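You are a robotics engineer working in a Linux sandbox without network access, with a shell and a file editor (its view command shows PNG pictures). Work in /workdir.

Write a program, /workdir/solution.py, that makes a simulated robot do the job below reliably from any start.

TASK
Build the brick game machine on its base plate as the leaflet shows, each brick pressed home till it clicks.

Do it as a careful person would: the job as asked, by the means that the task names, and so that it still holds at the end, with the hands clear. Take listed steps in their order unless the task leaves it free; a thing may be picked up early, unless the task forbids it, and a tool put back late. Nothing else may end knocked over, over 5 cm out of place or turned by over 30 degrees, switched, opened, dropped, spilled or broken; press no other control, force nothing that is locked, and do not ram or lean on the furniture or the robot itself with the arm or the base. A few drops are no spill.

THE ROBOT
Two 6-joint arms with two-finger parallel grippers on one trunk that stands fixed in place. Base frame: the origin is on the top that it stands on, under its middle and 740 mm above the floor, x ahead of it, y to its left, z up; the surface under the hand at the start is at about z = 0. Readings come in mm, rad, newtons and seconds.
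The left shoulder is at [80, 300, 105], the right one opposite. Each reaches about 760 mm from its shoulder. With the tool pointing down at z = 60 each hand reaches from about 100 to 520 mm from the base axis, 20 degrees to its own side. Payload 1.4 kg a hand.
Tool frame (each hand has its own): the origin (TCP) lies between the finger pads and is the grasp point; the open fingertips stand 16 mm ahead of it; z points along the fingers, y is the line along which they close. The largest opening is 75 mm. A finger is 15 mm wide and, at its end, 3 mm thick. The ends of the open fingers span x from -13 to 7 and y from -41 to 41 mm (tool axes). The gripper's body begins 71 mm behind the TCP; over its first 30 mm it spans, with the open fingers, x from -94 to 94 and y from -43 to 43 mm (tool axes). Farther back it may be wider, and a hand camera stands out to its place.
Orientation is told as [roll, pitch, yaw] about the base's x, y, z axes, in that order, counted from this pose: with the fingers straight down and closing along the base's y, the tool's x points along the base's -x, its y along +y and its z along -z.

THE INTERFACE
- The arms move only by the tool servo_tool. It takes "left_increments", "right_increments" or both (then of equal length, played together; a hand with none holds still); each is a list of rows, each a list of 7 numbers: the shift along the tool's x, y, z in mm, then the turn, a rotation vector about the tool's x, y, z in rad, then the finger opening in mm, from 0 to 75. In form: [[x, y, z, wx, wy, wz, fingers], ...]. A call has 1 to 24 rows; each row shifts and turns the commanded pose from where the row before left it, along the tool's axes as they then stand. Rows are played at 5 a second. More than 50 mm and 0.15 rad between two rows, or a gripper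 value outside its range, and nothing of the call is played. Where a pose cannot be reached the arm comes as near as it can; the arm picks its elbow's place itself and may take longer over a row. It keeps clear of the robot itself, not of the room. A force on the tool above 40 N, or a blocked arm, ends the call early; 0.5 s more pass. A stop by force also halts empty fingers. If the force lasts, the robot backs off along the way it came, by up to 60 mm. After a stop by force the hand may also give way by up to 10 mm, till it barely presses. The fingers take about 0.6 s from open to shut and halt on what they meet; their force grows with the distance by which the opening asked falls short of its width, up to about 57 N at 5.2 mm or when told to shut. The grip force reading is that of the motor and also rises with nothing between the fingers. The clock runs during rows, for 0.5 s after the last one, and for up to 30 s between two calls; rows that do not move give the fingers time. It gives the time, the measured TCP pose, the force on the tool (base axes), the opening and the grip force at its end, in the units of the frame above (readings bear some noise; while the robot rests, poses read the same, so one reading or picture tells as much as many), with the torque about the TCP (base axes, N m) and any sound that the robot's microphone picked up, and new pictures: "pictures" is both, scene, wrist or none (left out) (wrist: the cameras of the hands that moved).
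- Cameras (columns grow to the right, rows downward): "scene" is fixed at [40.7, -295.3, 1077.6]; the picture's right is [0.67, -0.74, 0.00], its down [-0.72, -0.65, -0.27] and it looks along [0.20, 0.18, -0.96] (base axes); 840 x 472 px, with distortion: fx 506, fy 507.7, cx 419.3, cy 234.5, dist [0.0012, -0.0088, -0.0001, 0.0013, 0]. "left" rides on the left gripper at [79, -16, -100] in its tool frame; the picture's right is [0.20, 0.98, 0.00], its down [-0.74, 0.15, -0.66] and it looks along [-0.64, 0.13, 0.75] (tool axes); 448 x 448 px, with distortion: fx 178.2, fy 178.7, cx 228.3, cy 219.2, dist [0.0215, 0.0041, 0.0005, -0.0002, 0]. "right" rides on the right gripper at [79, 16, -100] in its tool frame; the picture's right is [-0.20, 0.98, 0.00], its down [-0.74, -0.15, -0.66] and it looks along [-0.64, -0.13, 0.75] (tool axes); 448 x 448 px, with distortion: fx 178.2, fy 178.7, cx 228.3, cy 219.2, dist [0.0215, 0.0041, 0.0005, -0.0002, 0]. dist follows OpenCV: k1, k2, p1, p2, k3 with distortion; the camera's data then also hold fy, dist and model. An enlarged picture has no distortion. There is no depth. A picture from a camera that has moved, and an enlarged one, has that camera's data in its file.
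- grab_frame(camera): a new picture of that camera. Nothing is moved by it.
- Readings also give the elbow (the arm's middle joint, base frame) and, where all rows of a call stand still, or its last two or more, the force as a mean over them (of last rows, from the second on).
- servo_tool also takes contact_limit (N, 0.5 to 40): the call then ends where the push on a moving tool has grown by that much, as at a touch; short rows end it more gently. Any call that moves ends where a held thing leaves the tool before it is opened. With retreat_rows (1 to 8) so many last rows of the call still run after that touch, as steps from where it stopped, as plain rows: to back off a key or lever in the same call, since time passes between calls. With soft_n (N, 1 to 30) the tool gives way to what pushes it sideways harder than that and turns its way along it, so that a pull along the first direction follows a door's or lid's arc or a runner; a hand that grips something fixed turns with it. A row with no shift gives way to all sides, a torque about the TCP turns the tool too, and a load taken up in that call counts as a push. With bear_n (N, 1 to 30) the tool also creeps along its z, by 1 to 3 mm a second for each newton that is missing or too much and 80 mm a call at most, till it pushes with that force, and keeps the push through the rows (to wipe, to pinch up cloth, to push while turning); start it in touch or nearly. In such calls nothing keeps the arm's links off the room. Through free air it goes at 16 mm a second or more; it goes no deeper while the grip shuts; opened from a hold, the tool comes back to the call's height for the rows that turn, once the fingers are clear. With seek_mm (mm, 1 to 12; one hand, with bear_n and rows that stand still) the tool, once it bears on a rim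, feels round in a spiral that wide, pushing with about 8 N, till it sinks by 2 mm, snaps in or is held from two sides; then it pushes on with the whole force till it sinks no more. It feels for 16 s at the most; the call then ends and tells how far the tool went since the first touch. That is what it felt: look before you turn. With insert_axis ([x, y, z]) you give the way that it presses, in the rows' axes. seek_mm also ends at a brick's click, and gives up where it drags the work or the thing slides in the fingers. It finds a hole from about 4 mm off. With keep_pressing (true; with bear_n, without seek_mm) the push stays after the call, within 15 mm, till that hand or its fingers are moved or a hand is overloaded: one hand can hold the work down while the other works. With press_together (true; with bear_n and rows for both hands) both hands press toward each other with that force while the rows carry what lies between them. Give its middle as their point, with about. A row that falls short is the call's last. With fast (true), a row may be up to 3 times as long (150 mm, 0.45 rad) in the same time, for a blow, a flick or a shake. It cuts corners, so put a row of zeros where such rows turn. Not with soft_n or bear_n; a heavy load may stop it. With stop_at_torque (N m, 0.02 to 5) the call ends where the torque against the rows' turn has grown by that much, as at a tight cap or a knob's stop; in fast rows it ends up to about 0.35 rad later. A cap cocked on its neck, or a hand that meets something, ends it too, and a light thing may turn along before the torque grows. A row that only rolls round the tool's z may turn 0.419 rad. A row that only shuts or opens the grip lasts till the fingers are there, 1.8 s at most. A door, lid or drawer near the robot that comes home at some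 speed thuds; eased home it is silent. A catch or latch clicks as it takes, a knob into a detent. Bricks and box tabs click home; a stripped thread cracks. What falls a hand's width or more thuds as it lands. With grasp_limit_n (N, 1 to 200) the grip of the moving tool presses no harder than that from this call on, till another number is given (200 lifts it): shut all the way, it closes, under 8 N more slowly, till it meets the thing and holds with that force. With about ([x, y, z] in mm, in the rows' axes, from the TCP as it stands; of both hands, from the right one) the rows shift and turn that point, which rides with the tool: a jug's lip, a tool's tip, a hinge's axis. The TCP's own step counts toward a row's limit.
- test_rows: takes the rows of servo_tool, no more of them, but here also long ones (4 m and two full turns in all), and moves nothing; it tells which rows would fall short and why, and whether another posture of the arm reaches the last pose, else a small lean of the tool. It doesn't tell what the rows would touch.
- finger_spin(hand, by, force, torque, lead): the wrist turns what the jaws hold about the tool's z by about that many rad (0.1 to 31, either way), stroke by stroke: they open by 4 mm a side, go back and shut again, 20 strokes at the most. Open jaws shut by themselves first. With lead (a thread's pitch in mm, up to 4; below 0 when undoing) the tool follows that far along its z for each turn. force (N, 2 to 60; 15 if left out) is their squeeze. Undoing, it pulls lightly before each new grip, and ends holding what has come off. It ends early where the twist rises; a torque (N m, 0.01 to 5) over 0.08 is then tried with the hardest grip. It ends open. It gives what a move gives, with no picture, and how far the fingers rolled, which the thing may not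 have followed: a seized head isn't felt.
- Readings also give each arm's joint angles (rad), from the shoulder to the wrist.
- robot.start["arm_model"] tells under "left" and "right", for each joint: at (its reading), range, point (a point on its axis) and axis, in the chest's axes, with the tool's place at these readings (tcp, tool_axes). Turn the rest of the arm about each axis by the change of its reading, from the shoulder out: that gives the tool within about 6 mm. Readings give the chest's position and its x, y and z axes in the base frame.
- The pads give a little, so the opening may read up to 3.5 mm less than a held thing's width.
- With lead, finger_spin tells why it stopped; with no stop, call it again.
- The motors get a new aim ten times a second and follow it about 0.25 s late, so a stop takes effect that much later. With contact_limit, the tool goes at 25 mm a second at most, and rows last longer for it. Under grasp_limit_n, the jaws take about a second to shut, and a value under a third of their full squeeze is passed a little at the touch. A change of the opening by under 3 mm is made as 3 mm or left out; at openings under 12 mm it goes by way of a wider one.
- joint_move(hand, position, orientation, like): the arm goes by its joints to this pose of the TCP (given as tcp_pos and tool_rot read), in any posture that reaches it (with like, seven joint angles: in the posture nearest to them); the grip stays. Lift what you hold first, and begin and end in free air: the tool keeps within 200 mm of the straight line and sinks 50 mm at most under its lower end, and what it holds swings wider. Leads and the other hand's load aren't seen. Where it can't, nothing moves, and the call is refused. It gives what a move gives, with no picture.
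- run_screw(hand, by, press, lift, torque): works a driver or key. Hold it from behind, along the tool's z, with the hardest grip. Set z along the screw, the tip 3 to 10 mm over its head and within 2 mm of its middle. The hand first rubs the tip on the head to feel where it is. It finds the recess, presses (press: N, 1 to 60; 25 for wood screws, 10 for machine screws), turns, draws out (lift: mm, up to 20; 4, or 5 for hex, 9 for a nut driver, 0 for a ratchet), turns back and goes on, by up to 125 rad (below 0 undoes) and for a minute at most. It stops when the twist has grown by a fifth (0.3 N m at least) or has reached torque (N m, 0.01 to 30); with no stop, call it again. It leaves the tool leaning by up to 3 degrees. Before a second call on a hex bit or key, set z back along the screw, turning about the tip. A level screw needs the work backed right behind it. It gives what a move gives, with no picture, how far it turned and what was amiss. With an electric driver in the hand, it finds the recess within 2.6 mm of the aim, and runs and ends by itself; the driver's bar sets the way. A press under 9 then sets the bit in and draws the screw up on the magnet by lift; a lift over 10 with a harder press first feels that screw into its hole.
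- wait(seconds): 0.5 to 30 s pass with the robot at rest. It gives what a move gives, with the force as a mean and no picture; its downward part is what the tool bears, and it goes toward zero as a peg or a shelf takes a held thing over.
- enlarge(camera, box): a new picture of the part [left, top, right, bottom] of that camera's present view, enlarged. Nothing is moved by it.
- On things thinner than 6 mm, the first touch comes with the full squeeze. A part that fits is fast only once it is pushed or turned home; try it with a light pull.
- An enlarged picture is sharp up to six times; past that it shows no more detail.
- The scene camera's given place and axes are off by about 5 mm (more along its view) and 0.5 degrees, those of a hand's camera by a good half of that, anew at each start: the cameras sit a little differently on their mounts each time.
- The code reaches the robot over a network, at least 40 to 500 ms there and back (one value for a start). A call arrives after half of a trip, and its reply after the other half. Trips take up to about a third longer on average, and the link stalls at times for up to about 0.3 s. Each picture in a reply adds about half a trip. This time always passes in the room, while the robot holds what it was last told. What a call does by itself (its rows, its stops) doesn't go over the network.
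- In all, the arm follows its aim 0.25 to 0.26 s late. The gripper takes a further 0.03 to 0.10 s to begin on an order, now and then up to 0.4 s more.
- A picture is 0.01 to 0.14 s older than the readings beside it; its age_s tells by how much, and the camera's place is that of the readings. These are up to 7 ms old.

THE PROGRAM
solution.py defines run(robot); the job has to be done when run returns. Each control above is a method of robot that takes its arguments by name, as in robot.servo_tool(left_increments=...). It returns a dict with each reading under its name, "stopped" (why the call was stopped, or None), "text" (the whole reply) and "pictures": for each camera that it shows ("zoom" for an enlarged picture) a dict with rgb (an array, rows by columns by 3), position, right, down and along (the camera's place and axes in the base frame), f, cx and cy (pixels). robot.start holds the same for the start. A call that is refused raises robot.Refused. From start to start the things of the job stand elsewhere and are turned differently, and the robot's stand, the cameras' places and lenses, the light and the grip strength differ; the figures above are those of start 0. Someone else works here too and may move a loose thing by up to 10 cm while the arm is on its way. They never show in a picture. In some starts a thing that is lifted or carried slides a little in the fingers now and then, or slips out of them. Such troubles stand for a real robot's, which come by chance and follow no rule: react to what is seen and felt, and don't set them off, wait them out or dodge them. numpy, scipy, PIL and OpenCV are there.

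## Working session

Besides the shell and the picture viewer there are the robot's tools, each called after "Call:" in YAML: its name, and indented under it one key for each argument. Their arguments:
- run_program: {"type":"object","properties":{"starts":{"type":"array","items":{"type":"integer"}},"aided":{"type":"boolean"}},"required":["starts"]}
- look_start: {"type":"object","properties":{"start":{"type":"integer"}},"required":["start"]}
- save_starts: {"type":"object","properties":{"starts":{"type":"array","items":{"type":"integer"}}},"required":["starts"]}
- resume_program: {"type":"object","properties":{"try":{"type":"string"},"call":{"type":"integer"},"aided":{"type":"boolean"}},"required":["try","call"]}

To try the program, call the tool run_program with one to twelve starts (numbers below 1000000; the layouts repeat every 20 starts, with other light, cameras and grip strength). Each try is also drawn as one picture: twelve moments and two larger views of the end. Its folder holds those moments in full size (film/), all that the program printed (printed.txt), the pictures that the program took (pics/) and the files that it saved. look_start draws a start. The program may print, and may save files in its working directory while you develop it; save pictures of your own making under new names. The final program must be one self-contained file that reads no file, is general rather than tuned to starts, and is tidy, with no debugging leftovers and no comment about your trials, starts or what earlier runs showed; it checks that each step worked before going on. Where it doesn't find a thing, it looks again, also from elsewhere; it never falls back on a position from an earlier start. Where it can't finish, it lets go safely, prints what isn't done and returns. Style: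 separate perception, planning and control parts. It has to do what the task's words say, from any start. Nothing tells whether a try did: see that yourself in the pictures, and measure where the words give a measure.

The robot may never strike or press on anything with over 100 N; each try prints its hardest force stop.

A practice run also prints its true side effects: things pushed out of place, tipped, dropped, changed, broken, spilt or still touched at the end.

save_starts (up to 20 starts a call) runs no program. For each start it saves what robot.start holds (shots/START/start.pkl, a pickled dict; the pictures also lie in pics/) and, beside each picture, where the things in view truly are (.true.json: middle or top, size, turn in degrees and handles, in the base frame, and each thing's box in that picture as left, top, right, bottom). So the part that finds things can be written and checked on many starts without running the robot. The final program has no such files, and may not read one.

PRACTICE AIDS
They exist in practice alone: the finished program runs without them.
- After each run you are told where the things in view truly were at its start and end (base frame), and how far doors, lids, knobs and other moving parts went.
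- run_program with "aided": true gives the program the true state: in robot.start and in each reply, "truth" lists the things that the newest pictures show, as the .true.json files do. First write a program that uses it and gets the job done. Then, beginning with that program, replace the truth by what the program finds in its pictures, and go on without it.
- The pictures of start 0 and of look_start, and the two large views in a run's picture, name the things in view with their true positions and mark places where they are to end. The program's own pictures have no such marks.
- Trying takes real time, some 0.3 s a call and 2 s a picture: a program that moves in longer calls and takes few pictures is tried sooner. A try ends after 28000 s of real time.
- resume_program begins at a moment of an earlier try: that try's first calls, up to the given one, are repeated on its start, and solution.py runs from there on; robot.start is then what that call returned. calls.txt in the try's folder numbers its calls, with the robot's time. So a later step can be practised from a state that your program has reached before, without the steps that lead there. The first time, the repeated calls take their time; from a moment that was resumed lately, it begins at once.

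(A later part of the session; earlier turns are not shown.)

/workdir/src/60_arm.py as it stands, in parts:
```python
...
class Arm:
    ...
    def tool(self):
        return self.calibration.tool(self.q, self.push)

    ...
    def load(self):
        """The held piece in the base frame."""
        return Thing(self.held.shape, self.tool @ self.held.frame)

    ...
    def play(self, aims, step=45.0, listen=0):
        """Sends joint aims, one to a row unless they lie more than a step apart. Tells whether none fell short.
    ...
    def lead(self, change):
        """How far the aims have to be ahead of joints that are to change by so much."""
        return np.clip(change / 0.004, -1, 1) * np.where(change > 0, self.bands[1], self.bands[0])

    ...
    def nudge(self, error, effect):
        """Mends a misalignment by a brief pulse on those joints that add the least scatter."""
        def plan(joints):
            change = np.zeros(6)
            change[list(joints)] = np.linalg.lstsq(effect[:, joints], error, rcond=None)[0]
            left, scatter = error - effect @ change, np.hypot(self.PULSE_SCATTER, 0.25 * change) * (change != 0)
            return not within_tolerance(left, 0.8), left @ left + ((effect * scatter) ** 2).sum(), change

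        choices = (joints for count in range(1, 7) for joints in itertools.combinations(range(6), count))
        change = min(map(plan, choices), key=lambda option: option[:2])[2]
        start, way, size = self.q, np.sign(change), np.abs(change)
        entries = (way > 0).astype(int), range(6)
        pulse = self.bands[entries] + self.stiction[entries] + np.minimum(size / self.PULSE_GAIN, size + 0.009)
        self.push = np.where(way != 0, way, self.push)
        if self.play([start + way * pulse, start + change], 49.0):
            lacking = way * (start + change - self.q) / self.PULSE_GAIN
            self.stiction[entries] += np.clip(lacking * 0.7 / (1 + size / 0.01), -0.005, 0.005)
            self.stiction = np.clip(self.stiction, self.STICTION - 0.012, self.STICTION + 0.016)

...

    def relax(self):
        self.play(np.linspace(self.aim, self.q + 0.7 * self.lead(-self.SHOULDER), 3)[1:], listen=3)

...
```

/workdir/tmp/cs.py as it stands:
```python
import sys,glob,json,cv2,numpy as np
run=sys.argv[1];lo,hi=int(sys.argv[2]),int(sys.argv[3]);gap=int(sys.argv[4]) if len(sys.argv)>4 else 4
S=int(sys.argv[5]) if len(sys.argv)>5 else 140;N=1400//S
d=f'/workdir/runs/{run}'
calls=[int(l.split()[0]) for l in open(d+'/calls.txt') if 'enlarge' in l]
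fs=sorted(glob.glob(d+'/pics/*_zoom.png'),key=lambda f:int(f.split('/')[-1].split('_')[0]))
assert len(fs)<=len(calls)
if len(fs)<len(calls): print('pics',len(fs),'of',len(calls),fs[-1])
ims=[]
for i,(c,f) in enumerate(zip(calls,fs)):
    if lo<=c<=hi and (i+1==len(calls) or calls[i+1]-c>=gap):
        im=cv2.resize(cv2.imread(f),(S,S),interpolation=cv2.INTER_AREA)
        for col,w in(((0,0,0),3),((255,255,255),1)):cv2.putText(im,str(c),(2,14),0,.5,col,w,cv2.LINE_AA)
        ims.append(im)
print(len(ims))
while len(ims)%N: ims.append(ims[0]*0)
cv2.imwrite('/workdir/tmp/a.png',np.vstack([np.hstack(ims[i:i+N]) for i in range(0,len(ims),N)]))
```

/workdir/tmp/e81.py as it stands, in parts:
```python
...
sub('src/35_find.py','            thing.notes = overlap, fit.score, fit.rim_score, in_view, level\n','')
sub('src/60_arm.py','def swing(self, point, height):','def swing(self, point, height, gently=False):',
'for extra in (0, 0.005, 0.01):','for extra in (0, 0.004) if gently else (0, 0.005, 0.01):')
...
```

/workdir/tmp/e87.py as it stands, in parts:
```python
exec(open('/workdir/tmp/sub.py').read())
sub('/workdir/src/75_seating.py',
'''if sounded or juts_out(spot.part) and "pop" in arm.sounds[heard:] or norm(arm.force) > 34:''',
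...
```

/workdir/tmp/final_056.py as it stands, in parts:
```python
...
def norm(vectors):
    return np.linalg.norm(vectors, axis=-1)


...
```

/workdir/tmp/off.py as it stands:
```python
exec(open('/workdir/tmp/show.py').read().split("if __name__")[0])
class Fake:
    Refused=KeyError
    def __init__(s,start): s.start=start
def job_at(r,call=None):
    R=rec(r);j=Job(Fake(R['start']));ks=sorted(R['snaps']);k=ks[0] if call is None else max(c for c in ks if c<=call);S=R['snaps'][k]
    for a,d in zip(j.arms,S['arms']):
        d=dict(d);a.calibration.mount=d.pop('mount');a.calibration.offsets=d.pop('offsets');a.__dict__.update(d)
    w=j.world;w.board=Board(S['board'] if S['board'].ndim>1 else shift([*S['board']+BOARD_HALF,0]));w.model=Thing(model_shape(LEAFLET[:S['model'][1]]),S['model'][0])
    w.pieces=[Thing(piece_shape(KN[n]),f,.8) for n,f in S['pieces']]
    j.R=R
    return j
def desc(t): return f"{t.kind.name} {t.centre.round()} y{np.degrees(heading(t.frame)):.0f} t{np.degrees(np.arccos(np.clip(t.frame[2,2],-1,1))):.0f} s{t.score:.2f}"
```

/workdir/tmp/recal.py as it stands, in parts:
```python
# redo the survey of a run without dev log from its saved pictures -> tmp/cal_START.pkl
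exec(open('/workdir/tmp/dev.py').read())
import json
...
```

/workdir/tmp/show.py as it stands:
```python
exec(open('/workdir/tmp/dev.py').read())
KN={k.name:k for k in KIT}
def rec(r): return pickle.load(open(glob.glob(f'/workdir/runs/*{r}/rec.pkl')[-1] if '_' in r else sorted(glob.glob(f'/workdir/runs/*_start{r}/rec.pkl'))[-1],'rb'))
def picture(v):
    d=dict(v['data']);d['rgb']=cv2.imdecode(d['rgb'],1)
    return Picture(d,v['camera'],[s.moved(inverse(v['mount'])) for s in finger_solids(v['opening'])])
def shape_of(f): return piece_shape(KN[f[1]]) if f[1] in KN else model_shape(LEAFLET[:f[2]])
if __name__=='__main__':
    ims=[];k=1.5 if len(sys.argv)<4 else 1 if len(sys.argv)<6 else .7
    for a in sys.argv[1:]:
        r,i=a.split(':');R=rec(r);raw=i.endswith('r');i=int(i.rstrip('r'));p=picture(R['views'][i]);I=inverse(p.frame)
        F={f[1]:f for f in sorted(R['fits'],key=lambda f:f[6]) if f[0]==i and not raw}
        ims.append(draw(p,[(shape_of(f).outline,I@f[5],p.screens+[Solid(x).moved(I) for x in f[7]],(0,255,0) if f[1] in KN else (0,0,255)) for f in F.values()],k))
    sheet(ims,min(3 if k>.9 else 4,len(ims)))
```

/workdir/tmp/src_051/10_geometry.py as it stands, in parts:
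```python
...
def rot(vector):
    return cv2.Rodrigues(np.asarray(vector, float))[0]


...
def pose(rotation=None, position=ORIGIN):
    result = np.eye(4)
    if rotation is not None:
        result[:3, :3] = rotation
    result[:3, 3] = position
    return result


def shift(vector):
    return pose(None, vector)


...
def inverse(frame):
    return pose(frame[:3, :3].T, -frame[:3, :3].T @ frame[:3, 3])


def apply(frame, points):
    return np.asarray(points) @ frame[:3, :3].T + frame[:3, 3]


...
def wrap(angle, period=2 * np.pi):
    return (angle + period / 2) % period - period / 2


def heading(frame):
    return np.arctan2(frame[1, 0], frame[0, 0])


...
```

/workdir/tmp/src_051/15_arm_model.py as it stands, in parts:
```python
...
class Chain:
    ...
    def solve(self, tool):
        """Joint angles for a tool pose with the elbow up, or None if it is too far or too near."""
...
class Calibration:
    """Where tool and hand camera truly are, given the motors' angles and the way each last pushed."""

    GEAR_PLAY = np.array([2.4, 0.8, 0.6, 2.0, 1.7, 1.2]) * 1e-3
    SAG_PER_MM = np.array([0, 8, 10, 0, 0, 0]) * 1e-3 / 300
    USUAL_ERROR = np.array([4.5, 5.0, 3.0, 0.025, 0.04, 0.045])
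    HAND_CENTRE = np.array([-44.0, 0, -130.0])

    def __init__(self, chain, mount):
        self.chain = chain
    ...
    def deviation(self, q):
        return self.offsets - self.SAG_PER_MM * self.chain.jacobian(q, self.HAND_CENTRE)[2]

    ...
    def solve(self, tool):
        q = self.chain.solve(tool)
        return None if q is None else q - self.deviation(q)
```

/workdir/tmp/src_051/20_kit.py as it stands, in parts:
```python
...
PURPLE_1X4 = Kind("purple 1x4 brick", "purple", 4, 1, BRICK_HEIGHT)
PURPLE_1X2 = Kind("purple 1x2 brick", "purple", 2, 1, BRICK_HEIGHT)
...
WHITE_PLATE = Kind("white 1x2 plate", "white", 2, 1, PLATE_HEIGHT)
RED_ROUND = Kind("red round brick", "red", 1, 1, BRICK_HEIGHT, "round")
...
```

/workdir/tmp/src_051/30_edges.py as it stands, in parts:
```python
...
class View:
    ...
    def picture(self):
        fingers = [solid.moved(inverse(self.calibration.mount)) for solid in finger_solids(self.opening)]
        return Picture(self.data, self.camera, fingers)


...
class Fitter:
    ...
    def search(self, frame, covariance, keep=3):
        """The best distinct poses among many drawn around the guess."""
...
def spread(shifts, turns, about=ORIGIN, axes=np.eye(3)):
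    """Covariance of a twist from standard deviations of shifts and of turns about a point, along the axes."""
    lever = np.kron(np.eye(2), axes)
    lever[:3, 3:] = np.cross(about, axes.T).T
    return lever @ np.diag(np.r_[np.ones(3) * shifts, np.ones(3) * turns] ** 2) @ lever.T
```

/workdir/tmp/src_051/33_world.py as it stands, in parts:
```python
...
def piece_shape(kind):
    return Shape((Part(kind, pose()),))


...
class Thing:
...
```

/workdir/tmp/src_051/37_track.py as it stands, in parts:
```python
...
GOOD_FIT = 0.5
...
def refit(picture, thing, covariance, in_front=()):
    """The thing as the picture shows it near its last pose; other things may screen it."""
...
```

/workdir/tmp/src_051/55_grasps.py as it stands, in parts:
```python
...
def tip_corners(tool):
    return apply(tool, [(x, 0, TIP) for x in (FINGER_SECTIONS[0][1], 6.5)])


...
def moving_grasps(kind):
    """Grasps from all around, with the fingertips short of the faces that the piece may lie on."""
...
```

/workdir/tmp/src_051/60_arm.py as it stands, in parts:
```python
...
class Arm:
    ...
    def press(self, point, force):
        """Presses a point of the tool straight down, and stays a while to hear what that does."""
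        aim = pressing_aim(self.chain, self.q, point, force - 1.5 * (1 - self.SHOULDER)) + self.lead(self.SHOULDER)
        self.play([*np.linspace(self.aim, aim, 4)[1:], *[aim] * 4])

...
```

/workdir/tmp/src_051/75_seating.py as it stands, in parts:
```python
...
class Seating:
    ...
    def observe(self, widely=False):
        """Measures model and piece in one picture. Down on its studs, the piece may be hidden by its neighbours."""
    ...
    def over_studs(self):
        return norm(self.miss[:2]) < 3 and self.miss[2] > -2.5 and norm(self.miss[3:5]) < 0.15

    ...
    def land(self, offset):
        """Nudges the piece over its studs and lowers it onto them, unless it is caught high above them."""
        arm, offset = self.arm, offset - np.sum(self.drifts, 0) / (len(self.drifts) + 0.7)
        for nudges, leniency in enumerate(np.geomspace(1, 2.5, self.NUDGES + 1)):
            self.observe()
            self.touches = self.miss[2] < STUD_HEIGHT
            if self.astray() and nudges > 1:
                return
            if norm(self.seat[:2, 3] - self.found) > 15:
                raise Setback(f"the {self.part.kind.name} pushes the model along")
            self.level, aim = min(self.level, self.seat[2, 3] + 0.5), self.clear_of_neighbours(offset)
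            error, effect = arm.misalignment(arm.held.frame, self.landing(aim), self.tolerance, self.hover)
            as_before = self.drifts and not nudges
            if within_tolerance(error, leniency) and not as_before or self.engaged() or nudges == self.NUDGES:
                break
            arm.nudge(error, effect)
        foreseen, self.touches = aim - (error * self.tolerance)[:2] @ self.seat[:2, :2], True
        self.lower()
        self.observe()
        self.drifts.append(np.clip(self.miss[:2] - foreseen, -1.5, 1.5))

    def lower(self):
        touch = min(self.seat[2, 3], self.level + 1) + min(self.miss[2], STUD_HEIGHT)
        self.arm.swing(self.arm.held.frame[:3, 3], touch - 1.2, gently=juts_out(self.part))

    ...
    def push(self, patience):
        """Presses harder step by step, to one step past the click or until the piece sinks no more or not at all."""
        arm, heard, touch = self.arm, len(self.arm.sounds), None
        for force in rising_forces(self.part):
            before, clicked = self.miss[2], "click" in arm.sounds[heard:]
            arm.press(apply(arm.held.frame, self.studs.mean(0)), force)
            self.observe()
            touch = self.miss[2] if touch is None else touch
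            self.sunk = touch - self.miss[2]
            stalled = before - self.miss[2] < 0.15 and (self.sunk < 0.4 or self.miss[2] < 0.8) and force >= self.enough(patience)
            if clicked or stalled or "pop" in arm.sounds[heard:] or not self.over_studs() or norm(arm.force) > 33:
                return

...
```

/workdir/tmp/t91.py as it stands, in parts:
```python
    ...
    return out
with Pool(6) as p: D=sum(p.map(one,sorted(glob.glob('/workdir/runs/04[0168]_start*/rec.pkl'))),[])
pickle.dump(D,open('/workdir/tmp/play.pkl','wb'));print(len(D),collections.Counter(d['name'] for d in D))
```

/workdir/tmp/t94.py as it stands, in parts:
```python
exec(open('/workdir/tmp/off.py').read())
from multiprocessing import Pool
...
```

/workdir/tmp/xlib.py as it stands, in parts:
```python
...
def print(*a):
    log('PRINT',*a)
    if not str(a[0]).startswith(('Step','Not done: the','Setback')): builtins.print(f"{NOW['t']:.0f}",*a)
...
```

```bash
cd /workdir && cat > tmp/t95.py <<'E'
exec(open('/workdir/tmp/dev.py').read())
for kind,facing in ((RED_ROUND,0),(PURPLE_1X2,0),(PURPLE_1X2,1),(PURPLE_1X4,1),(WHITE_PLATE,1),(WHITE_PLATE,0)):
    print(kind.name,facing)
    print('  ',*[f"{np.degrees(g.pitch):.0f}:"+str(tip_corners(g.tool)[:,[facing,2]].round(1).ravel().tolist()).replace(' ','') for g in moving_grasps(kind) if g.facing==facing and -.01<g.pitch<(2 if kind.height>7 else 1)])
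E
python3 tmp/t95.py; grep -n "def release_pose" -A22 src/50_space.py; grep -n "FINGER_SECTIONS =" -A2 src/*.py
```

```text
red round brick 0
   0:[6.0,6.0,-6.0,6.0] 10:[5.5,6.0,-6.4,8.1] 20:[7.6,12.9,-3.7,17.0] 30:[6.7,9.2,-3.7,15.2] 40:[5.5,6.8,-3.7,14.5] 50:[5.0,6.0,-2.7,15.2] 60:[5.8,6.0,-0.2,16.4] 70:[7.7,6.0,3.5,17.3] 80:[-1.6,3.2,-3.7,15.0] 90:[-3.7,3.6,-3.7,15.6] 100:[-3.7,4.2,-1.6,16.0] 110:[3.5,1.9,7.7,13.2]
purple 1x2 brick 0
   0:[6.0,6.0,-6.0,6.0] 10:[5.5,6.0,-6.4,8.1] 20:[5.1,6.0,-6.2,10.1] 30:[4.8,6.0,-5.5,12.0] 40:[4.8,6.0,-4.4,13.7] 50:[5.0,6.0,-2.7,15.2] 60:[5.8,6.0,-0.2,16.4] 70:[7.7,6.0,3.5,17.3] 80:[-2.9,3.0,-5.0,14.8] 90:[-4.0,3.6,-4.0,15.6] 100:[-5.0,4.4,-2.9,16.2] 110:[3.5,1.9,7.7,13.2]
purple 1x2 brick 1
   0:[6.0,6.0,-6.0,6.0] 10:[5.5,6.0,-6.4,8.1] 20:[7.6,12.9,-3.7,17.0] 30:[6.7,9.2,-3.7,15.2] 40:[5.5,6.8,-3.7,14.5] 50:[5.0,6.0,-2.7,15.2] 60:[5.8,6.0,-0.2,16.4] 70:[7.7,6.0,3.5,17.3] 80:[-1.6,3.2,-3.7,15.0] 90:[-3.7,3.6,-3.7,15.6] 100:[-3.7,4.2,-1.6,16.0] 110:[3.5,1.9,7.7,13.2]
purple 1x4 brick 1
   0:[6.0,6.0,-6.0,6.0] 10:[5.5,6.0,-6.4,8.1] 20:[7.6,12.9,-3.7,17.0] 30:[6.7,9.2,-3.7,15.2] 40:[5.5,6.8,-3.7,14.5] 50:[5.0,6.0,-2.7,15.2] 60:[5.8,6.0,-0.2,16.4] 70:[7.7,6.0,3.5,17.3] 80:[-1.6,3.2,-3.7,15.0] 90:[-3.7,3.6,-3.7,15.6] 100:[-3.7,4.2,-1.6,16.0] 110:[3.5,1.9,7.7,13.2]
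white 1x2 plate 1
   0:[6.0,1.0,-6.0,1.0] 10:[5.7,1.0,-6.1,3.1] 20:[7.6,6.5,-3.7,10.6] 30:[6.7,2.8,-3.7,8.8] 40:[6.0,1.0,-3.2,8.7] 50:[6.7,1.0,-1.0,10.2]
white 1x2 plate 0
   0:[6.0,1.0,-6.0,1.0] 10:[5.7,1.0,-6.1,3.1] 20:[5.6,1.0,-5.7,5.1] 30:[5.7,1.0,-4.7,7.0] 40:[6.0,1.0,-3.2,8.7] 50:[6.7,1.0,-1.0,10.2]
235:    def release_pose(self, held, opening, spots):
236-        """The tool's pose that lays the held piece on the first spot it can, tipped as little as need be."""
237-        for spot, tip in itertools.product(spots, sorted(np.arange(-0.4, 0.41, 0.1), key=abs)):
238-            tool = spot @ inverse(held.frame) @ shift(held.centre) @ turn(tip * Y) @ shift(-held.centre)
239-            tool[2, 3] += apply(spot, held.shape.extremes)[:, 2].min() - apply(tool, held.extremes)[:, 2].min()
240-            q = self.posture(tool, 0.05)
241-            if q is not None and self.posture(shift(30 * Z) @ tool, 0.05) is not None and self.clearance(q, opening) > -2:
242-                return tool
243-        return None
244-
245-    def fingertip_pose(self, point, along):
246-        """The tool's pose to press down on a point of a row of studs with the shut fingers, or None."""
247-        options = []
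248-        for yaw, pitch, roll in itertools.product(np.arange(4) * np.pi / 2, np.arange(-0.8, 0.65, 0.2), (0, -0.4, 0.4)):
249-            tool = tool_pose(ORIGIN, along + yaw, pitch, roll)
250-            tip = np.array([np.clip(-30 * pitch, FINGER_SECTIONS[0][1], 6.5), 0, TIP])
251-            tool[:3, 3] = point - apply(tool, tip)
252-            q, above = self.posture(tool), self.posture(shift(20 * Z) @ tool)
253-            if q is None or above is None or self.arm.chain.slack(pressing_aim(self.arm.chain, q, tip, HARDEST_PRESS)) < 0.03:
254-                continue
255-            if self.clearance(self.arm.calibration.solve(shift(4 * Z) @ tool), 0) > 2:
256-                options.append((norm(self.arm.chain.jacobian(q, tip)[2, 3:]) + 60 * (yaw % np.pi > 1) + 50 * abs(pitch), tool))
257-        return min(options, key=lambda option: option[0], default=(0, None))[1]
src/15_arm_model.py:14:FINGER_SECTIONS = [(TIP, -5.5, 2.4), (-7.0, -23.3, 6.8), (-42.0, -58.0, 23.0), (-52.0, -95.0, 28.0)]
src/15_arm_model.py-15-
src/15_arm_model.py-16-
```

```bash
cd /workdir; python3 tmp/cs.py 056_start910 100 1480 9 116
```

```text
36
```

View /workdir/tmp/a.png

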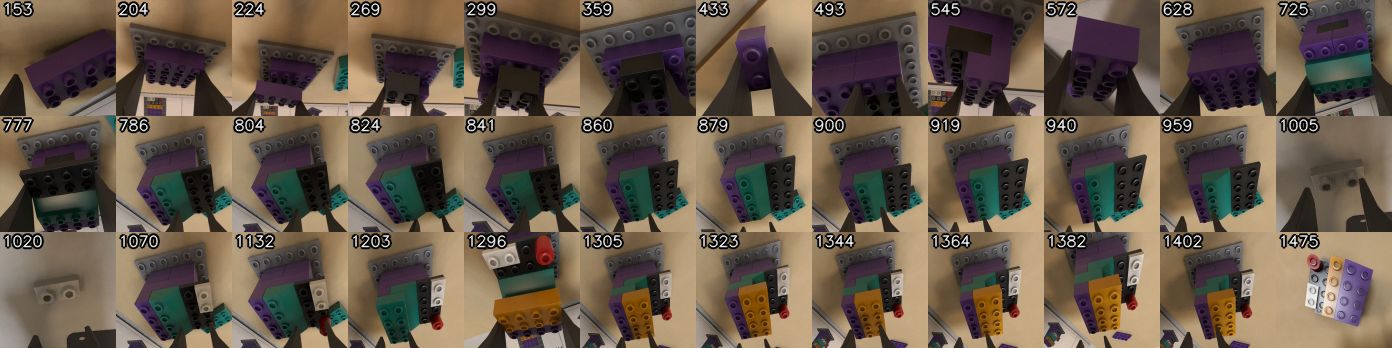

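```bash
cd /workdir && f(){ sed -n $1p runs/056_start910/calls.txt | sed 's/ s servo_tool/s/;s/ s enlarge/E/;s/ s test_rows/T/;s/ s joint_move/J/' | tr '\n' ';'; echo; }; f 762,804; f 1278,1323; python3 tmp/cs.py 056_start910 768 778 1 280; cp tmp/a.png tmp/b.png;  python3 tmp/cs.py 056_start910 1287 1297 1 280; python3 -c "
import cv2,numpy as np
cv2.imwrite('tmp/a.png',np.vstack([cv2.imread('tmp/b.png'),cv2.imread('tmp/a.png')]))"
```

```text
762 983.1s;763 983.2E;764 984.4s;765 984.5E;766 985.7s;767 985.8E;768 987.6s;769 987.7E;770 990.6s;771 990.7E;772 993.7s;773 993.8E;774 996.8s;775 996.8E;776 999.8s;777 999.9E;778 1001.7s;779 1002.9s;780 1004.0s;781 1005.2s;782 1006.4s;783 1007.2s;784 1008.4s;785 1012.1s;786 1012.2E;787 1013.9s;788 1014.7s;789 1015.7s;790 1016.6s;791 1018.2s;792 1019.8s;793 1022.6s;794 1025.4s;795 1028.2s;796 1031.0s;797 1032.6s;798 1033.8s;799 1034.9s;800 1036.1s;801 1036.9s;802 1038.1s;803 1039.4s;804 1039.5E;
1278 1695.1E;1279 1696.3s;1280 1696.4E;1281 1697.5s;1282 1697.6E;1283 1698.8s;1284 1698.9E;1285 1700.1s;1286 1700.1E;1287 1701.9s;1288 1702.0E;1289 1705.0s;1290 1705.1E;1291 1708.1s;1292 1708.1E;1293 1711.1s;1294 1711.2E;1295 1714.2s;1296 1714.3E;1297 1716.0s;1298 1717.2s;1299 1718.4s;1300 1719.6s;1301 1720.8s;1302 1721.6s;1303 1722.8s;1304 1726.2s;1305 1726.3E;1306 1728.0s;1307 1728.8s;1308 1729.8s;1309 1731.0s;1310 1732.0s;1311 1733.0s;1312 1734.5s;1313 1737.3s;1314 1740.1s;1315 1742.9s;1316 1745.7s;1317 1748.5s;1318 1750.1s;1319 1751.2s;1320 1752.0s;1321 1753.2s;1322 1754.5s;1323 1754.6E;
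5
5
```

View /workdir/tmp/a.png

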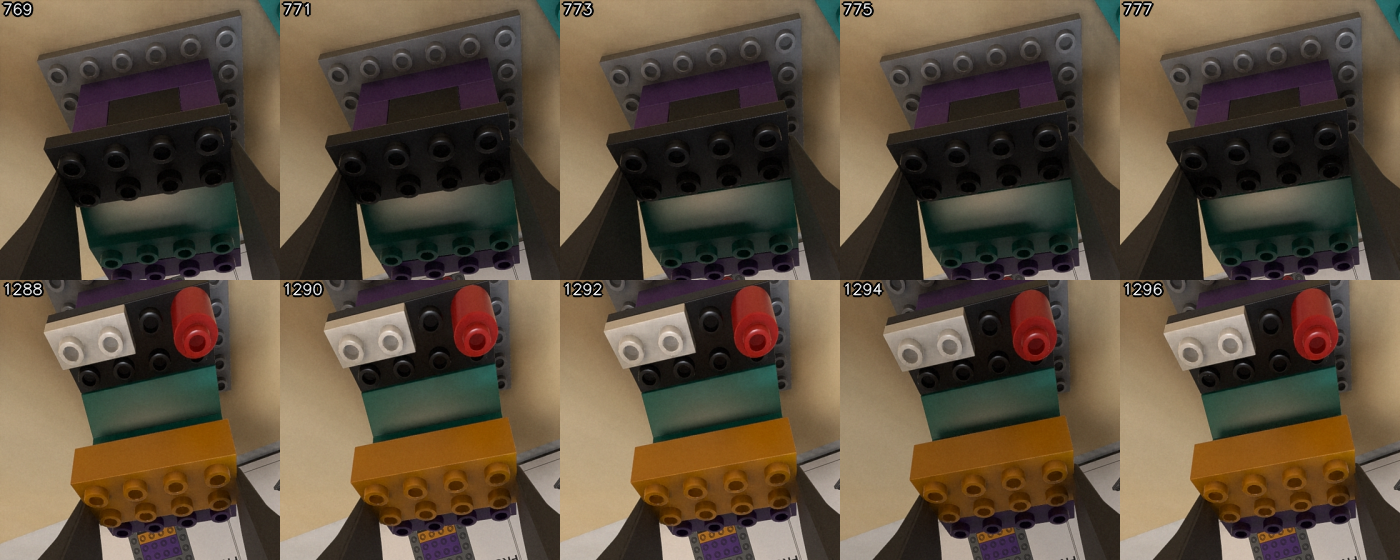

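```bash
cd /workdir && cat > solution.py <<'E'
def run(robot):
    print("start", robot.start["t"], robot.start.get("heard"), robot.start["right_tcp_pos"], robot.start["right_contact_force"])
    for rows in ([0], [0] * 8, [1.5] * 3 + [0] * 16, [1.5] * 3 + [0] * 16, [-8] * 4 + [0] * 10):
        a = robot.servo_tool(right_increments=[[0, 0, z, 0, 0, 0, 0] for z in rows])
        print(a["t"], a.get("heard"), a["right_tcp_pos"], a["right_contact_force"])
E
```

```text
(no output)
```

Call:
resume_program:
  try: "056_start910"
  call: 772

```text
start 910: the program ran to its end; ended at 1009 s after 5 calls; force stops 0; side effects: cabinet is still touched; picture: runs/057_start910/film.png
truly, at the start (base frame, mm): grey base plate middle [349.0, -151.0, 14.0], turned -106.0 degrees; purple two-by-four brick middle [539.0, 191.0, 18.0], turned -43.0 degrees; purple two-by-four brick middle [314.0, 91.0, 21.0], turned 52.0 degrees; black two-by-two brick middle [269.0, 275.0, 21.0], turned -37.0 degrees; purple two-by-four brick middle [503.0, 275.0, 21.0], turned -19.0 degrees; purple one-by-two brick middle [215.0, -193.0, 18.0], turned 144.0 degrees; purple two-by-four brick middle [446.0, -5.0, 21.0], turned -127.0 degrees; purple two-by-four brick middle [407.0, 293.0, 19.0], turned 96.0 degrees; purple one-by-four brick middle [211.0, -354.0, 18.0], turned -162.0 degrees; teal two-by-four sloped brick middle [312.0, -401.0, 21.0], turned -177.0 degrees; black two-by-four building plate middle [443.0, -359.0, 14.0], turned -84.0 degrees; red round brick middle [197.0, 86.0, 12.0], turned 88.0 degrees; white one-by-two building plate middle [102.0, 147.0, 5.0], turned -172.0 degrees; teal two-by-four brick middle [365.0, -52.0, 21.0], turned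 -165.0 degrees; purple one-by-four brick middle [145.0, 44.0, 12.0], turned 134.0 degrees; yellow two-by-four brick middle [375.0, -398.0, 21.0], turned 96.0 degrees
truly, at the end (base frame, mm): grey base plate middle [385.0, -141.0, 16.0], turned -106.0 degrees; purple two-by-four brick middle [381.0, -154.0, 68.0], turned -16.0 degrees; purple two-by-four brick middle [401.0, -145.0, 29.0], turned 74.0 degrees; black two-by-two brick middle [370.0, -135.0, 48.0], turned -106.0 degrees; purple two-by-four brick middle [401.0, -144.0, 48.0], turned -106.0 degrees; purple one-by-two brick middle [377.0, -112.0, 47.0], turned 164.0 degrees; purple one-by-two brick middle [363.0, -158.0, 49.0], turned -16.0 degrees; purple two-by-four brick middle [370.0, -136.0, 29.0], turned -106.0 degrees; purple two-by-four brick middle [390.0, -124.0, 67.0], turned -16.0 degrees; purple one-by-four brick middle [409.0, -145.0, 86.0], turned -106.0 degrees; teal two-by-four sloped brick middle [386.0, -138.0, 86.0], turned 164.0 degrees; black two-by-four building plate middle [355.0, -130.0, 80.0], turned -106.0 degrees; red round brick middle [197.0, 86.0, 12.0], turned 88.0 degrees; white one-by-two building plate middle [102.0, 147.0, 5.0], turned -172.0 degrees; teal two-by-four brick middle [366.0, -51.0, 21.0], turned -167.0 degrees; purple one-by-four brick middle [97.0, 60.0, 12.0], turned 133.0 degrees
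start 993.7 None [363.6, -124.4, 90.3] [-4.7, -2.8, 6.4]
994.5 None [363.6, -124.4, 90.3] [-4.6, -3.0, 7.0]
996.7 None [363.6, -124.4, 90.2] [-5.4, -3.3, 7.6]
1001.1 None [363.7, -124.4, 90.1] [-2.0, -2.1, 10.1]
1005.4 None [364.0, -124.6, 90.0] [0.5, -0.5, 13.6]
1008.8 pop [357.4, -127.1, 93.0] [-5.9, -3.5, -3.5]
```

```bash
cd /workdir && cat > solution.py <<'E'
def run(robot):
    for rows in ([-17], [0], [0], [0], [0], [-3], [0], [0], [0], [0], [-3], [0], [0], [0], [0], [-3], [0], [0], [0], [-3], [0], [0], [0]):
        a = robot.servo_tool(right_increments=[[0, 0, z, 0, 0, 0, 0] for z in rows])
        print(rows[0], a["t"], a.get("heard"), a["right_tcp_pos"][2], end="; ")
E
```

```text
(no output)
```

Call:
resume_program:
  try: "056_start910"
  call: 772

```text
start 910: the program ran to its end; ended at 1012 s after 23 calls; force stops 0; side effects: cabinet is still touched; picture: runs/058_start910/film.png
truly, at the start (base frame, mm): grey base plate middle [349.0, -151.0, 14.0], turned -106.0 degrees; purple two-by-four brick middle [539.0, 191.0, 18.0], turned -43.0 degrees; purple two-by-four brick middle [314.0, 91.0, 21.0], turned 52.0 degrees; black two-by-two brick middle [269.0, 275.0, 21.0], turned -37.0 degrees; purple two-by-four brick middle [503.0, 275.0, 21.0], turned -19.0 degrees; purple one-by-two brick middle [215.0, -193.0, 18.0], turned 144.0 degrees; purple two-by-four brick middle [446.0, -5.0, 21.0], turned -127.0 degrees; purple two-by-four brick middle [407.0, 293.0, 19.0], turned 96.0 degrees; purple one-by-four brick middle [211.0, -354.0, 18.0], turned -162.0 degrees; teal two-by-four sloped brick middle [312.0, -401.0, 21.0], turned -177.0 degrees; black two-by-four building plate middle [443.0, -359.0, 14.0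], turned -84.0 degrees; red round brick middle [197.0, 86.0, 12.0], turned 88.0 degrees; white one-by-two building plate middle [102.0, 147.0, 5.0], turned -172.0 degrees; teal two-by-four brick middle [365.0, -52.0, 21.0], turned -165.0 degrees; purple one-by-four brick middle [145.0, 44.0, 12.0], turned 134.0 degrees; yellow two-by-four brick middle [375.0, -398.0, 21.0], turned 96.0 degrees
truly, at the end (base frame, mm): grey base plate middle [376.0, -144.0, 19.0], turned -106.0 degrees; black two-by-two brick middle [363.0, -138.0, 52.0], turned -106.0 degrees; purple one-by-two brick middle [369.0, -115.0, 50.0], turned 164.0 degrees; purple one-by-two brick middle [356.0, -161.0, 53.0], turned -16.0 degrees; purple two-by-four brick middle [361.0, -139.0, 32.0], turned -106.0 degrees; purple one-by-four brick middle [403.0, -148.0, 88.0], turned -106.0 degrees; teal two-by-four sloped brick middle [380.0, -141.0, 89.0], turned 164.0 degrees; black two-by-four building plate middle [349.0, -133.0, 85.0], turned -106.0 degrees; red round brick middle [197.0, 86.0, 12.0], turned 88.0 degrees; white one-by-two building plate middle [102.0, 147.0, 5.0], turned -172.0 degrees; teal two-by-four brick middle [366.0, -51.0, 21.0], turned -167.0 degrees; purple one-by-four brick middle [97.0, 60.0, 12.0], turned 133.0 degrees; yellow two-by-four brick middle [375.0, -398.0, 21.0], turned 96.0 degrees; purple two-by-four building plate middle [406.0, 99.0, 14.0], turned 132.0 degrees; beige project board middle [375.0, -115.0, 5.0], turned -90.0 degrees; brick model leaflet middle [641.0, -106.0, 133.0], turned -90.0 degrees
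-17 994.5 None 91.6; 0 995.3 pop 91.7; 0 996.1 None 91.7; 0 996.8 None 91.7; 0 997.6 None 91.7; -3 998.4 None 92.7; 0 999.2 None 92.6; 0 1000.0 None 92.6; 0 1000.8 None 92.6; 0 1001.5 None 92.6; -3 1002.3 None 93.2; 0 1003.1 None 93.4; 0 1003.9 None 93.4; 0 1004.7 None 93.4; 0 1005.5 None 93.4; -3 1006.2 None 94.4; 0 1007.0 None 95.1; 0 1007.8 None 95.1; 0 1008.6 None 95.1; -3 1009.4 None 96.7; 0 1010.2 None 96.8; 0 1010.9 None 96.8; 0 1011.7 None 96.8;
```

```bash
cd /workdir && cat > solution.py <<'E'
import time
def run(robot):
    for rows in ([-17], [0], [0], [-3], [0], [-3], [0], [-3], [0]):
        a = robot.servo_tool(right_increments=[[0, 0, z, 0, 0, 0, 0] for z in rows])
        print(rows[0], a["t"], a.get("heard"), a["right_tcp_pos"][2], end="; ")
        if rows[0] == -17:
            time.sleep(2)
E
```

```text
(no output)
```

Call:
resume_program:
  try: "056_start910"
  call: 772

```text
start 910: the program ran to its end; ended at 1003 s after 9 calls; force stops 0; side effects: cabinet is still touched; picture: runs/059_start910/film.png
truly, at the start (base frame, mm): grey base plate middle [349.0, -151.0, 14.0], turned -106.0 degrees; purple two-by-four brick middle [539.0, 191.0, 18.0], turned -43.0 degrees; purple two-by-four brick middle [314.0, 91.0, 21.0], turned 52.0 degrees; black two-by-two brick middle [269.0, 275.0, 21.0], turned -37.0 degrees; purple two-by-four brick middle [503.0, 275.0, 21.0], turned -19.0 degrees; purple one-by-two brick middle [215.0, -193.0, 18.0], turned 144.0 degrees; purple two-by-four brick middle [446.0, -5.0, 21.0], turned -127.0 degrees; purple two-by-four brick middle [407.0, 293.0, 19.0], turned 96.0 degrees; purple one-by-four brick middle [211.0, -354.0, 18.0], turned -162.0 degrees; teal two-by-four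 sloped brick middle [312.0, -401.0, 21.0], turned -177.0 degrees; black two-by-four building plate middle [443.0, -359.0, 14.0], turned -84.0 degrees; red round brick middle [197.0, 86.0, 12.0], turned 88.0 degrees; white one-by-two building plate middle [102.0, 147.0, 5.0], turned -172.0 degrees; teal two-by-four brick middle [365.0, -52.0, 21.0], turned -165.0 degrees; purple one-by-four brick middle [145.0, 44.0, 12.0], turned 134.0 degrees; yellow two-by-four brick middle [375.0, -398.0, 21.0], turned 96.0 degrees
truly, at the end (base frame, mm): grey base plate middle [378.0, -144.0, 18.0], turned -106.0 degrees; black two-by-two brick middle [364.0, -138.0, 51.0], turned -106.0 degrees; purple one-by-two brick middle [371.0, -115.0, 49.0], turned 164.0 degrees; purple one-by-two brick middle [357.0, -161.0, 52.0], turned -16.0 degrees; purple two-by-four brick middle [363.0, -139.0, 31.0], turned -106.0 degrees; purple one-by-four brick middle [404.0, -148.0, 88.0], turned -106.0 degrees; teal two-by-four sloped brick middle [381.0, -141.0, 88.0], turned 164.0 degrees; black two-by-four building plate middle [350.0, -132.0, 84.0], turned -106.0 degrees; red round brick middle [197.0, 86.0, 12.0], turned 88.0 degrees; white one-by-two building plate middle [102.0, 147.0, 5.0], turned -172.0 degrees; teal two-by-four brick middle [366.0, -51.0, 21.0], turned -167.0 degrees; purple one-by-four brick middle [97.0, 60.0, 12.0], turned 133.0 degrees; yellow two-by-four brick middle [375.0, -398.0, 21.0], turned 96.0 degrees; purple two-by-four building plate middle [406.0, 99.0, 14.0], turned 132.0 degrees; beige project board middle [375.0, -115.0, 5.0], turned -90.0 degrees; brick model leaflet middle [641.0, -106.0, 133.0], turned -90.0 degrees
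-17 994.5 None 91.6; 0 997.3 pop 91.7; 0 998.1 None 91.7; -3 998.8 None 92.5; 0 999.6 None 92.6; -3 1000.4 None 93.9; 0 1001.2 None 94.0; -3 1002.0 None 95.8; 0 1002.8 None 95.7;
```

```bash
cd /workdir; cat > solution.py <<'E'
import time
def run(robot):
    for rows in ([-17], [0], [0], [-3], [0], [-3], [0], [-3], [0]):
        a = robot.servo_tool(right_increments=[[0, 0, z, 0, 0, 0, 0] for z in rows])
        print(rows[0], a["t"], a.get("heard"), a["right_tcp_pos"][2], end="; ")
        if rows[0] == -17:
            time.sleep(2)
            e = robot.enlarge(camera="right", box=[150, 100, 300, 250])
            print(e.get("heard"), list(e), e["text"][-120:])
E
```

```text
(no output)
```

Call:
resume_program:
  try: "056_start910"
  call: 772

```text
start 910: the program ran to its end; ended at 1003 s after 10 calls; force stops 0; side effects: cabinet is still touched; picture: runs/060_start910/film.png
truly, at the start (base frame, mm): grey base plate middle [349.0, -151.0, 14.0], turned -106.0 degrees; purple two-by-four brick middle [539.0, 191.0, 18.0], turned -43.0 degrees; purple two-by-four brick middle [314.0, 91.0, 21.0], turned 52.0 degrees; black two-by-two brick middle [269.0, 275.0, 21.0], turned -37.0 degrees; purple two-by-four brick middle [503.0, 275.0, 21.0], turned -19.0 degrees; purple one-by-two brick middle [215.0, -193.0, 18.0], turned 144.0 degrees; purple two-by-four brick middle [446.0, -5.0, 21.0], turned -127.0 degrees; purple two-by-four brick middle [407.0, 293.0, 19.0], turned 96.0 degrees; purple one-by-four brick middle [211.0, -354.0, 18.0], turned -162.0 degrees; teal two-by-four sloped brick middle [312.0, -401.0, 21.0], turned -177.0 degrees; black two-by-four building plate middle [443.0, -359.0, 14.0], turned -84.0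 degrees; red round brick middle [197.0, 86.0, 12.0], turned 88.0 degrees; white one-by-two building plate middle [102.0, 147.0, 5.0], turned -172.0 degrees; teal two-by-four brick middle [365.0, -52.0, 21.0], turned -165.0 degrees; purple one-by-four brick middle [145.0, 44.0, 12.0], turned 134.0 degrees; yellow two-by-four brick middle [375.0, -398.0, 21.0], turned 96.0 degrees
truly, at the end (base frame, mm): grey base plate middle [378.0, -144.0, 18.0], turned -106.0 degrees; black two-by-two brick middle [364.0, -138.0, 50.0], turned -106.0 degrees; purple one-by-two brick middle [370.0, -115.0, 49.0], turned 164.0 degrees; purple one-by-two brick middle [357.0, -161.0, 52.0], turned -16.0 degrees; purple two-by-four brick middle [363.0, -139.0, 31.0], turned -106.0 degrees; purple one-by-four brick middle [404.0, -148.0, 88.0], turned -106.0 degrees; teal two-by-four sloped brick middle [381.0, -141.0, 88.0], turned 164.0 degrees; black two-by-four building plate middle [350.0, -132.0, 83.0], turned -106.0 degrees; red round brick middle [197.0, 86.0, 12.0], turned 88.0 degrees; white one-by-two building plate middle [102.0, 147.0, 5.0], turned -172.0 degrees; teal two-by-four brick middle [366.0, -51.0, 21.0], turned -167.0 degrees; purple one-by-four brick middle [97.0, 60.0, 12.0], turned 133.0 degrees; yellow two-by-four brick middle [375.0, -398.0, 21.0], turned 96.0 degrees; purple two-by-four building plate middle [406.0, 99.0, 14.0], turned 132.0 degrees; beige project board middle [375.0, -115.0, 5.0], turned -90.0 degrees; brick model leaflet middle [641.0, -106.0, 133.0], turned -90.0 degrees
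-17 994.5 None 91.6; None ['stopped', 'text', '3.00 times; it has an f, cx and cy of its own', 'pictures'] 3.00 times; it has an f, cx and cy of its own
0 997.4 None 91.7; 0 998.2 None 91.7; -3 999.0 None 92.5; 0 999.7 None 92.5; -3 1000.5 None 93.7; 0 1001.3 None 93.8; -3 1002.1 None 95.7; 0 1002.9 None 95.9;
```

```bash
cd /workdir; cp tmp/final_056.py solution.py; cp tmp/src_051/60_arm.py src/60_arm.py; cat tmp/sub.py; cat > tmp/e90.py <<'E'
def sub(p,a,b):
    p='/workdir/src/'+p;s=open(p).read();assert s.count(a)==1,(s.count(a),a);open(p,'w').write(s.replace(a,b))
sub('60_arm.py','''        self.push = np.where(way != 0, way, self.push)
''','')
sub('60_arm.py','''        """Presses a point of the tool straight down, and stays a while to hear what that does."""''','''        """Presses a point of the tool straight down, long enough for a piece to sink."""''')
sub('60_arm.py','''    def relax(self):
''','''    def ease(self):
        """Stops the shoulder from following what gives way. A sound that came just before a picture would be lost."""
        self.play([self.aim - self.lead(self.SHOULDER)] * 2)

    def relax(self):
''')
sub('75_seating.py','''        self.lower()
        self.observe()
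''','''        self.lower()
        arm.ease()
        self.observe()
''')
sub('75_seating.py','''            self.observe()
            touch = ''','''            strained = norm(arm.force) > 33
            arm.ease()
            self.observe()
            touch = ''')
sub('75_seating.py','''if clicked or stalled or "pop" in arm.sounds[heard:] or not self.over_studs() or norm(arm.force) > 33:''','''if clicked or stalled or strained or "pop" in arm.sounds[heard:] or not self.over_studs():''')
sub('15_arm_model.py','''given the motors' angles and the way each last pushed.''','''given the motors' angles and the way each last went far.''')
E
python3 tmp/e90.py; grep -n "class Fitter" -A75 src/30_edges.py
```

```text
def sub(f,*ps):
    s=open(f).read()
    for a,b in zip(ps[::2],ps[1::2]):
        if isinstance(a,tuple):
            i=s.index(a[0]);j=s.index(a[1],i) if a[1] else len(s);s=s[:i]+b+s[j:]
        else:
            assert a in s,a;s=s.replace(a,b)
    open(f,'w').write(s)
186:class Fitter:
187-    """Finds the pose of an outline in a picture, from a guess with given standard deviations."""
188-
189-    def __init__(self, picture, outline, screens=()):
190-        self.picture, self.outline, self.screens = picture, outline, screens
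191-
192-    def _layout(self, frame, index=None):
193-        """Visible points: indices, pixels, pixel motion and normals (outward at the studs)."""
194-        if index is None:
195-            index = self.outline.visible(frame, self.screens)
196-            index = index[self.picture.contains(self.picture.project(apply(frame, self.outline.points[index])))]
197-        pixels, motion = self.picture.motion(frame, self.outline.points[index])
198-        along = unit(np.einsum("nij,nj->ni", motion[:, :, :3], self.outline.along[index]))
199-        return index, pixels, motion, along[:, ::-1] * [-1, 1]
200-
201-    def search(self, frame, covariance, keep=3):
202-        """The best distinct poses among many drawn around the guess."""
203-        index, pixels, motion, normals = self._layout(frame)
204-        if len(index) < 12:
205-            return [frame]
206-        random = np.random.default_rng(0)
207-        chosen = random.permutation(len(index))[:220]
208-        pixels, motion, normals = pixels[chosen], motion[chosen], normals[chosen]
209-        layer = np.round(np.arctan2(normals[:, 1], normals[:, 0]) * DIRECTIONS / 2 / np.pi).astype(int) % DIRECTIONS
210-        layer = np.where(self.outline.sort[index[chosen]] >= RIM, layer, DIRECTIONS + layer % (DIRECTIONS // 2))
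211-        root = np.linalg.cholesky(covariance)
212-        _, reach, axes = np.linalg.svd((motion @ root).reshape(-1, 6) / np.sqrt(len(pixels)), full_matrices=False)
213-        root = root @ axes.T
214-        effect = (motion @ root).astype(np.float32)
215-        width, height = self.picture.size
216-        maps = self.picture.edge_maps(2.0).ravel()
217-
218-        def merit(draws):
219-            single = draws.astype(np.float32)
220-            u = np.clip(single @ effect[:, 0].T + np.float32(pixels[:, 0] + 0.5), 0, width - 1).astype(np.int32)
221-            v = np.clip(single @ effect[:, 1].T + np.float32(pixels[:, 1] + 0.5), 0, height - 1).astype(np.int32)
222-            return maps[(layer * height + v) * width + u].mean(1) - 0.004 * (draws ** 2).sum(1)
223-
224-        count = int(np.clip(np.prod(1 + reach / 1.5) * 6, 300, 12000))
225-        draws = np.r_[np.zeros((1, 6)), random.normal(size=(count, 6)) * np.where(reach > 2, 1.2, 0.5)]
226-        merits = merit(draws)
227-        best = np.argsort(-merits)[:24]
228-        draws, merits = draws[best], merits[best]
229-        for step in (3, 2.5, 2, 1.5, 1.2, 1, 0.7, 0.5):
230-            variants = draws[:, None] + random.normal(size=(len(draws), 24, 6)) * np.minimum(0.6 * step / reach, 0.6)
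231-            variants[:, 0] = draws
232-            results = merit(variants.reshape(-1, 6)).reshape(len(draws), -1)
233-            draws, merits = variants[np.arange(len(draws)), results.argmax(1)], results.max(1)
234-        distinct = []
235-        for draw in draws[np.argsort(-merits)]:
236-            if all(norm((draw - other) * reach) > 3 for other in distinct):
237-                distinct.append(draw)
238-        return [twisted(frame, root @ draw) for draw in distinct[:keep]]
239-
240-    def _crossings(self, index, pixels, normals, reach):
241-        """Edges that cross the normals: for each its point's number, its offset and its sureness."""
242-        steps = np.arange(-reach, reach + 0.01, 0.5)
243-        line = pixels[:, None] + normals[:, None] * steps[:, None]
244-        dx, dy = (sample(image, line) for image in self.picture.slopes)
245-        nx, ny = normals.T[..., None, None]
246-        across = dx * nx + dy * ny
247-        slope, aslant = norm(across), norm(dx * ny - dy * nx)
248-        wrong_way = (self.outline.sort[index] >= RIM)[:, None] & (across.sum(2) < 0)
249-        weight = self.picture.sureness(slope, sample(self.picture.smooth, line)) ** 2 * ~wrong_way
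250-        weight *= np.exp(-(aslant / (0.6 * slope + 1e-6)) ** 2)
251-        owner, step = np.nonzero((slope[:, 1:-1] > slope[:, :-2]) & (slope[:, 1:-1] >= slope[:, 2:]))
252-        before, peak, after = (slope[owner, step + k] for k in range(3))
253-        offset = steps[step + 1] + 0.25 * (after - before) / (2 * peak - before - after)
254-        return owner, offset, weight[owner, step + 1]
255-
256-    def refine(self, frame, guess, covariance):
257-        stiffness = np.linalg.inv(covariance)
258-        for widths in ((2.0, 1.6, 1.3, 1.0), (1.0, 0.8, 0.6, 0.6, 0.5, 0.5, 0.5)):
259-            index, pixels, motion, normals = self._layout(frame)
260-            if len(index) < 12:
261-                return Fit(frame, 0.0)
```

```bash
cd /workdir && cat > tmp/t96.py <<'E'
exec(open('/workdir/tmp/off.py').read())
from multiprocessing import Pool
def one(d):
    r=d.split('/')[-2];j=job_at(r);R=j.R;A={a.hand:a for a in j.arms};out=[]
    for l in open(d.replace('rec.pkl','dev.txt'),errors='ignore'):
        m=re.search(r' v(\d+)\] PICK #12 white.* t\d s.*studs (\w+)',l)
        if not m: continue
        k=int(m[1])+2;seq=[];p0=None
        while True:
            V=R['views'][k];F=[f for f in R['fits'] if f[0]==k and 'white' in f[1]]
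            if not F or abs(F[0][4][3,3]-.015**2)>1e-9: break
            a=A[V['hand']];qe=a.chain.solve(V['camera']@inverse(V['mount']));push=np.round((V['q']+a.calibration.deviation(V['q'])-qe)/a.calibration.GEAR_PLAY)
            p0=push if p0 is None else p0
            seq.append((dict(V,camera=a.calibration.tool(V['q'],p0)@V['mount']),F[0][3]));k+=1
        if len(seq)>1: out.append((r,m[2]=='True',seq))
    return out
with Pool(2) as p: D=sum(p.map(one,sorted(glob.glob('/workdir/runs/04[0168]_start*/rec.pkl'))),[])
pickle.dump(D,open('/workdir/tmp/white.pkl','wb'));print(len(D),sum(len(d[2]) for d in D))
E
python3 tmp/t96.py
cat > tmp/t97.py <<'E'
exec(open('/workdir/tmp/off.py').read())
from multiprocessing import Pool
D=pickle.load(open('/workdir/tmp/white.pkl','rb'));S=piece_shape(WHITE_PLATE)
def level(f): return pose(rot(Z*heading(f)),apply(f,6.4*Z))@shift(-6.4*Z)
def one(d):
    pics=[picture(V) for V,_ in d[2]];res=[]
    for lev,tilt in ((0,.015),(1,.015),(1,.004)):
        t=Thing(S,d[2][0][1]);P=[]
        for p in pics:
            if lev:t.frame=level(t.frame)
            s=refit(p,t,spread(2,[tilt,tilt,.015],S.centre))
            if s.score<GOOD_FIT: s=refit(p,t,spread(4,[tilt*(1 if lev else 4)]*2+[.06],S.centre))
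            t.frame=s.frame;P.append(np.r_[apply(s.frame,6.4*Z)@level(d[2][0][1])[:3,:3],s.frame[:2,2]*100,wrap(heading(s.frame)-heading(d[2][0][1]))*100,s.score])
        P=np.array(P);res.append(np.c_[np.abs(np.diff(P[:,:6],axis=0)),norm(P[1:,3:5]),1-P[1:,6]])
    return res
with Pool(2) as p: R=p.map(one,D)
for i in range(3):
    E=np.concatenate([r[i] for r in R]);print(np.percentile(E,[50,90,100],axis=0))
E
python3 tmp/t97.py
```

```text
75 241
[[0.29 0.41 0.33 0.68 0.55 0.48 2.46 0.45]
 [0.7  1.62 1.23 2.86 1.91 1.84 5.43 0.53]
 [1.34 2.74 2.67 7.   6.76 6.78 9.78 0.61]]
[[0.29 0.41 0.35 0.62 0.51 0.51 1.47 0.44]
 [0.76 1.4  0.97 3.02 2.1  1.47 2.87 0.53]
 [1.37 2.86 2.48 6.48 5.17 3.95 4.51 0.61]]
[[0.29 0.41 0.33 0.17 0.17 0.33 0.33 0.45]
 [0.71 1.37 0.84 0.61 0.42 1.1  0.77 0.55]
 [1.39 2.16 2.21 1.6  1.5  2.43 1.38 0.62]]
```

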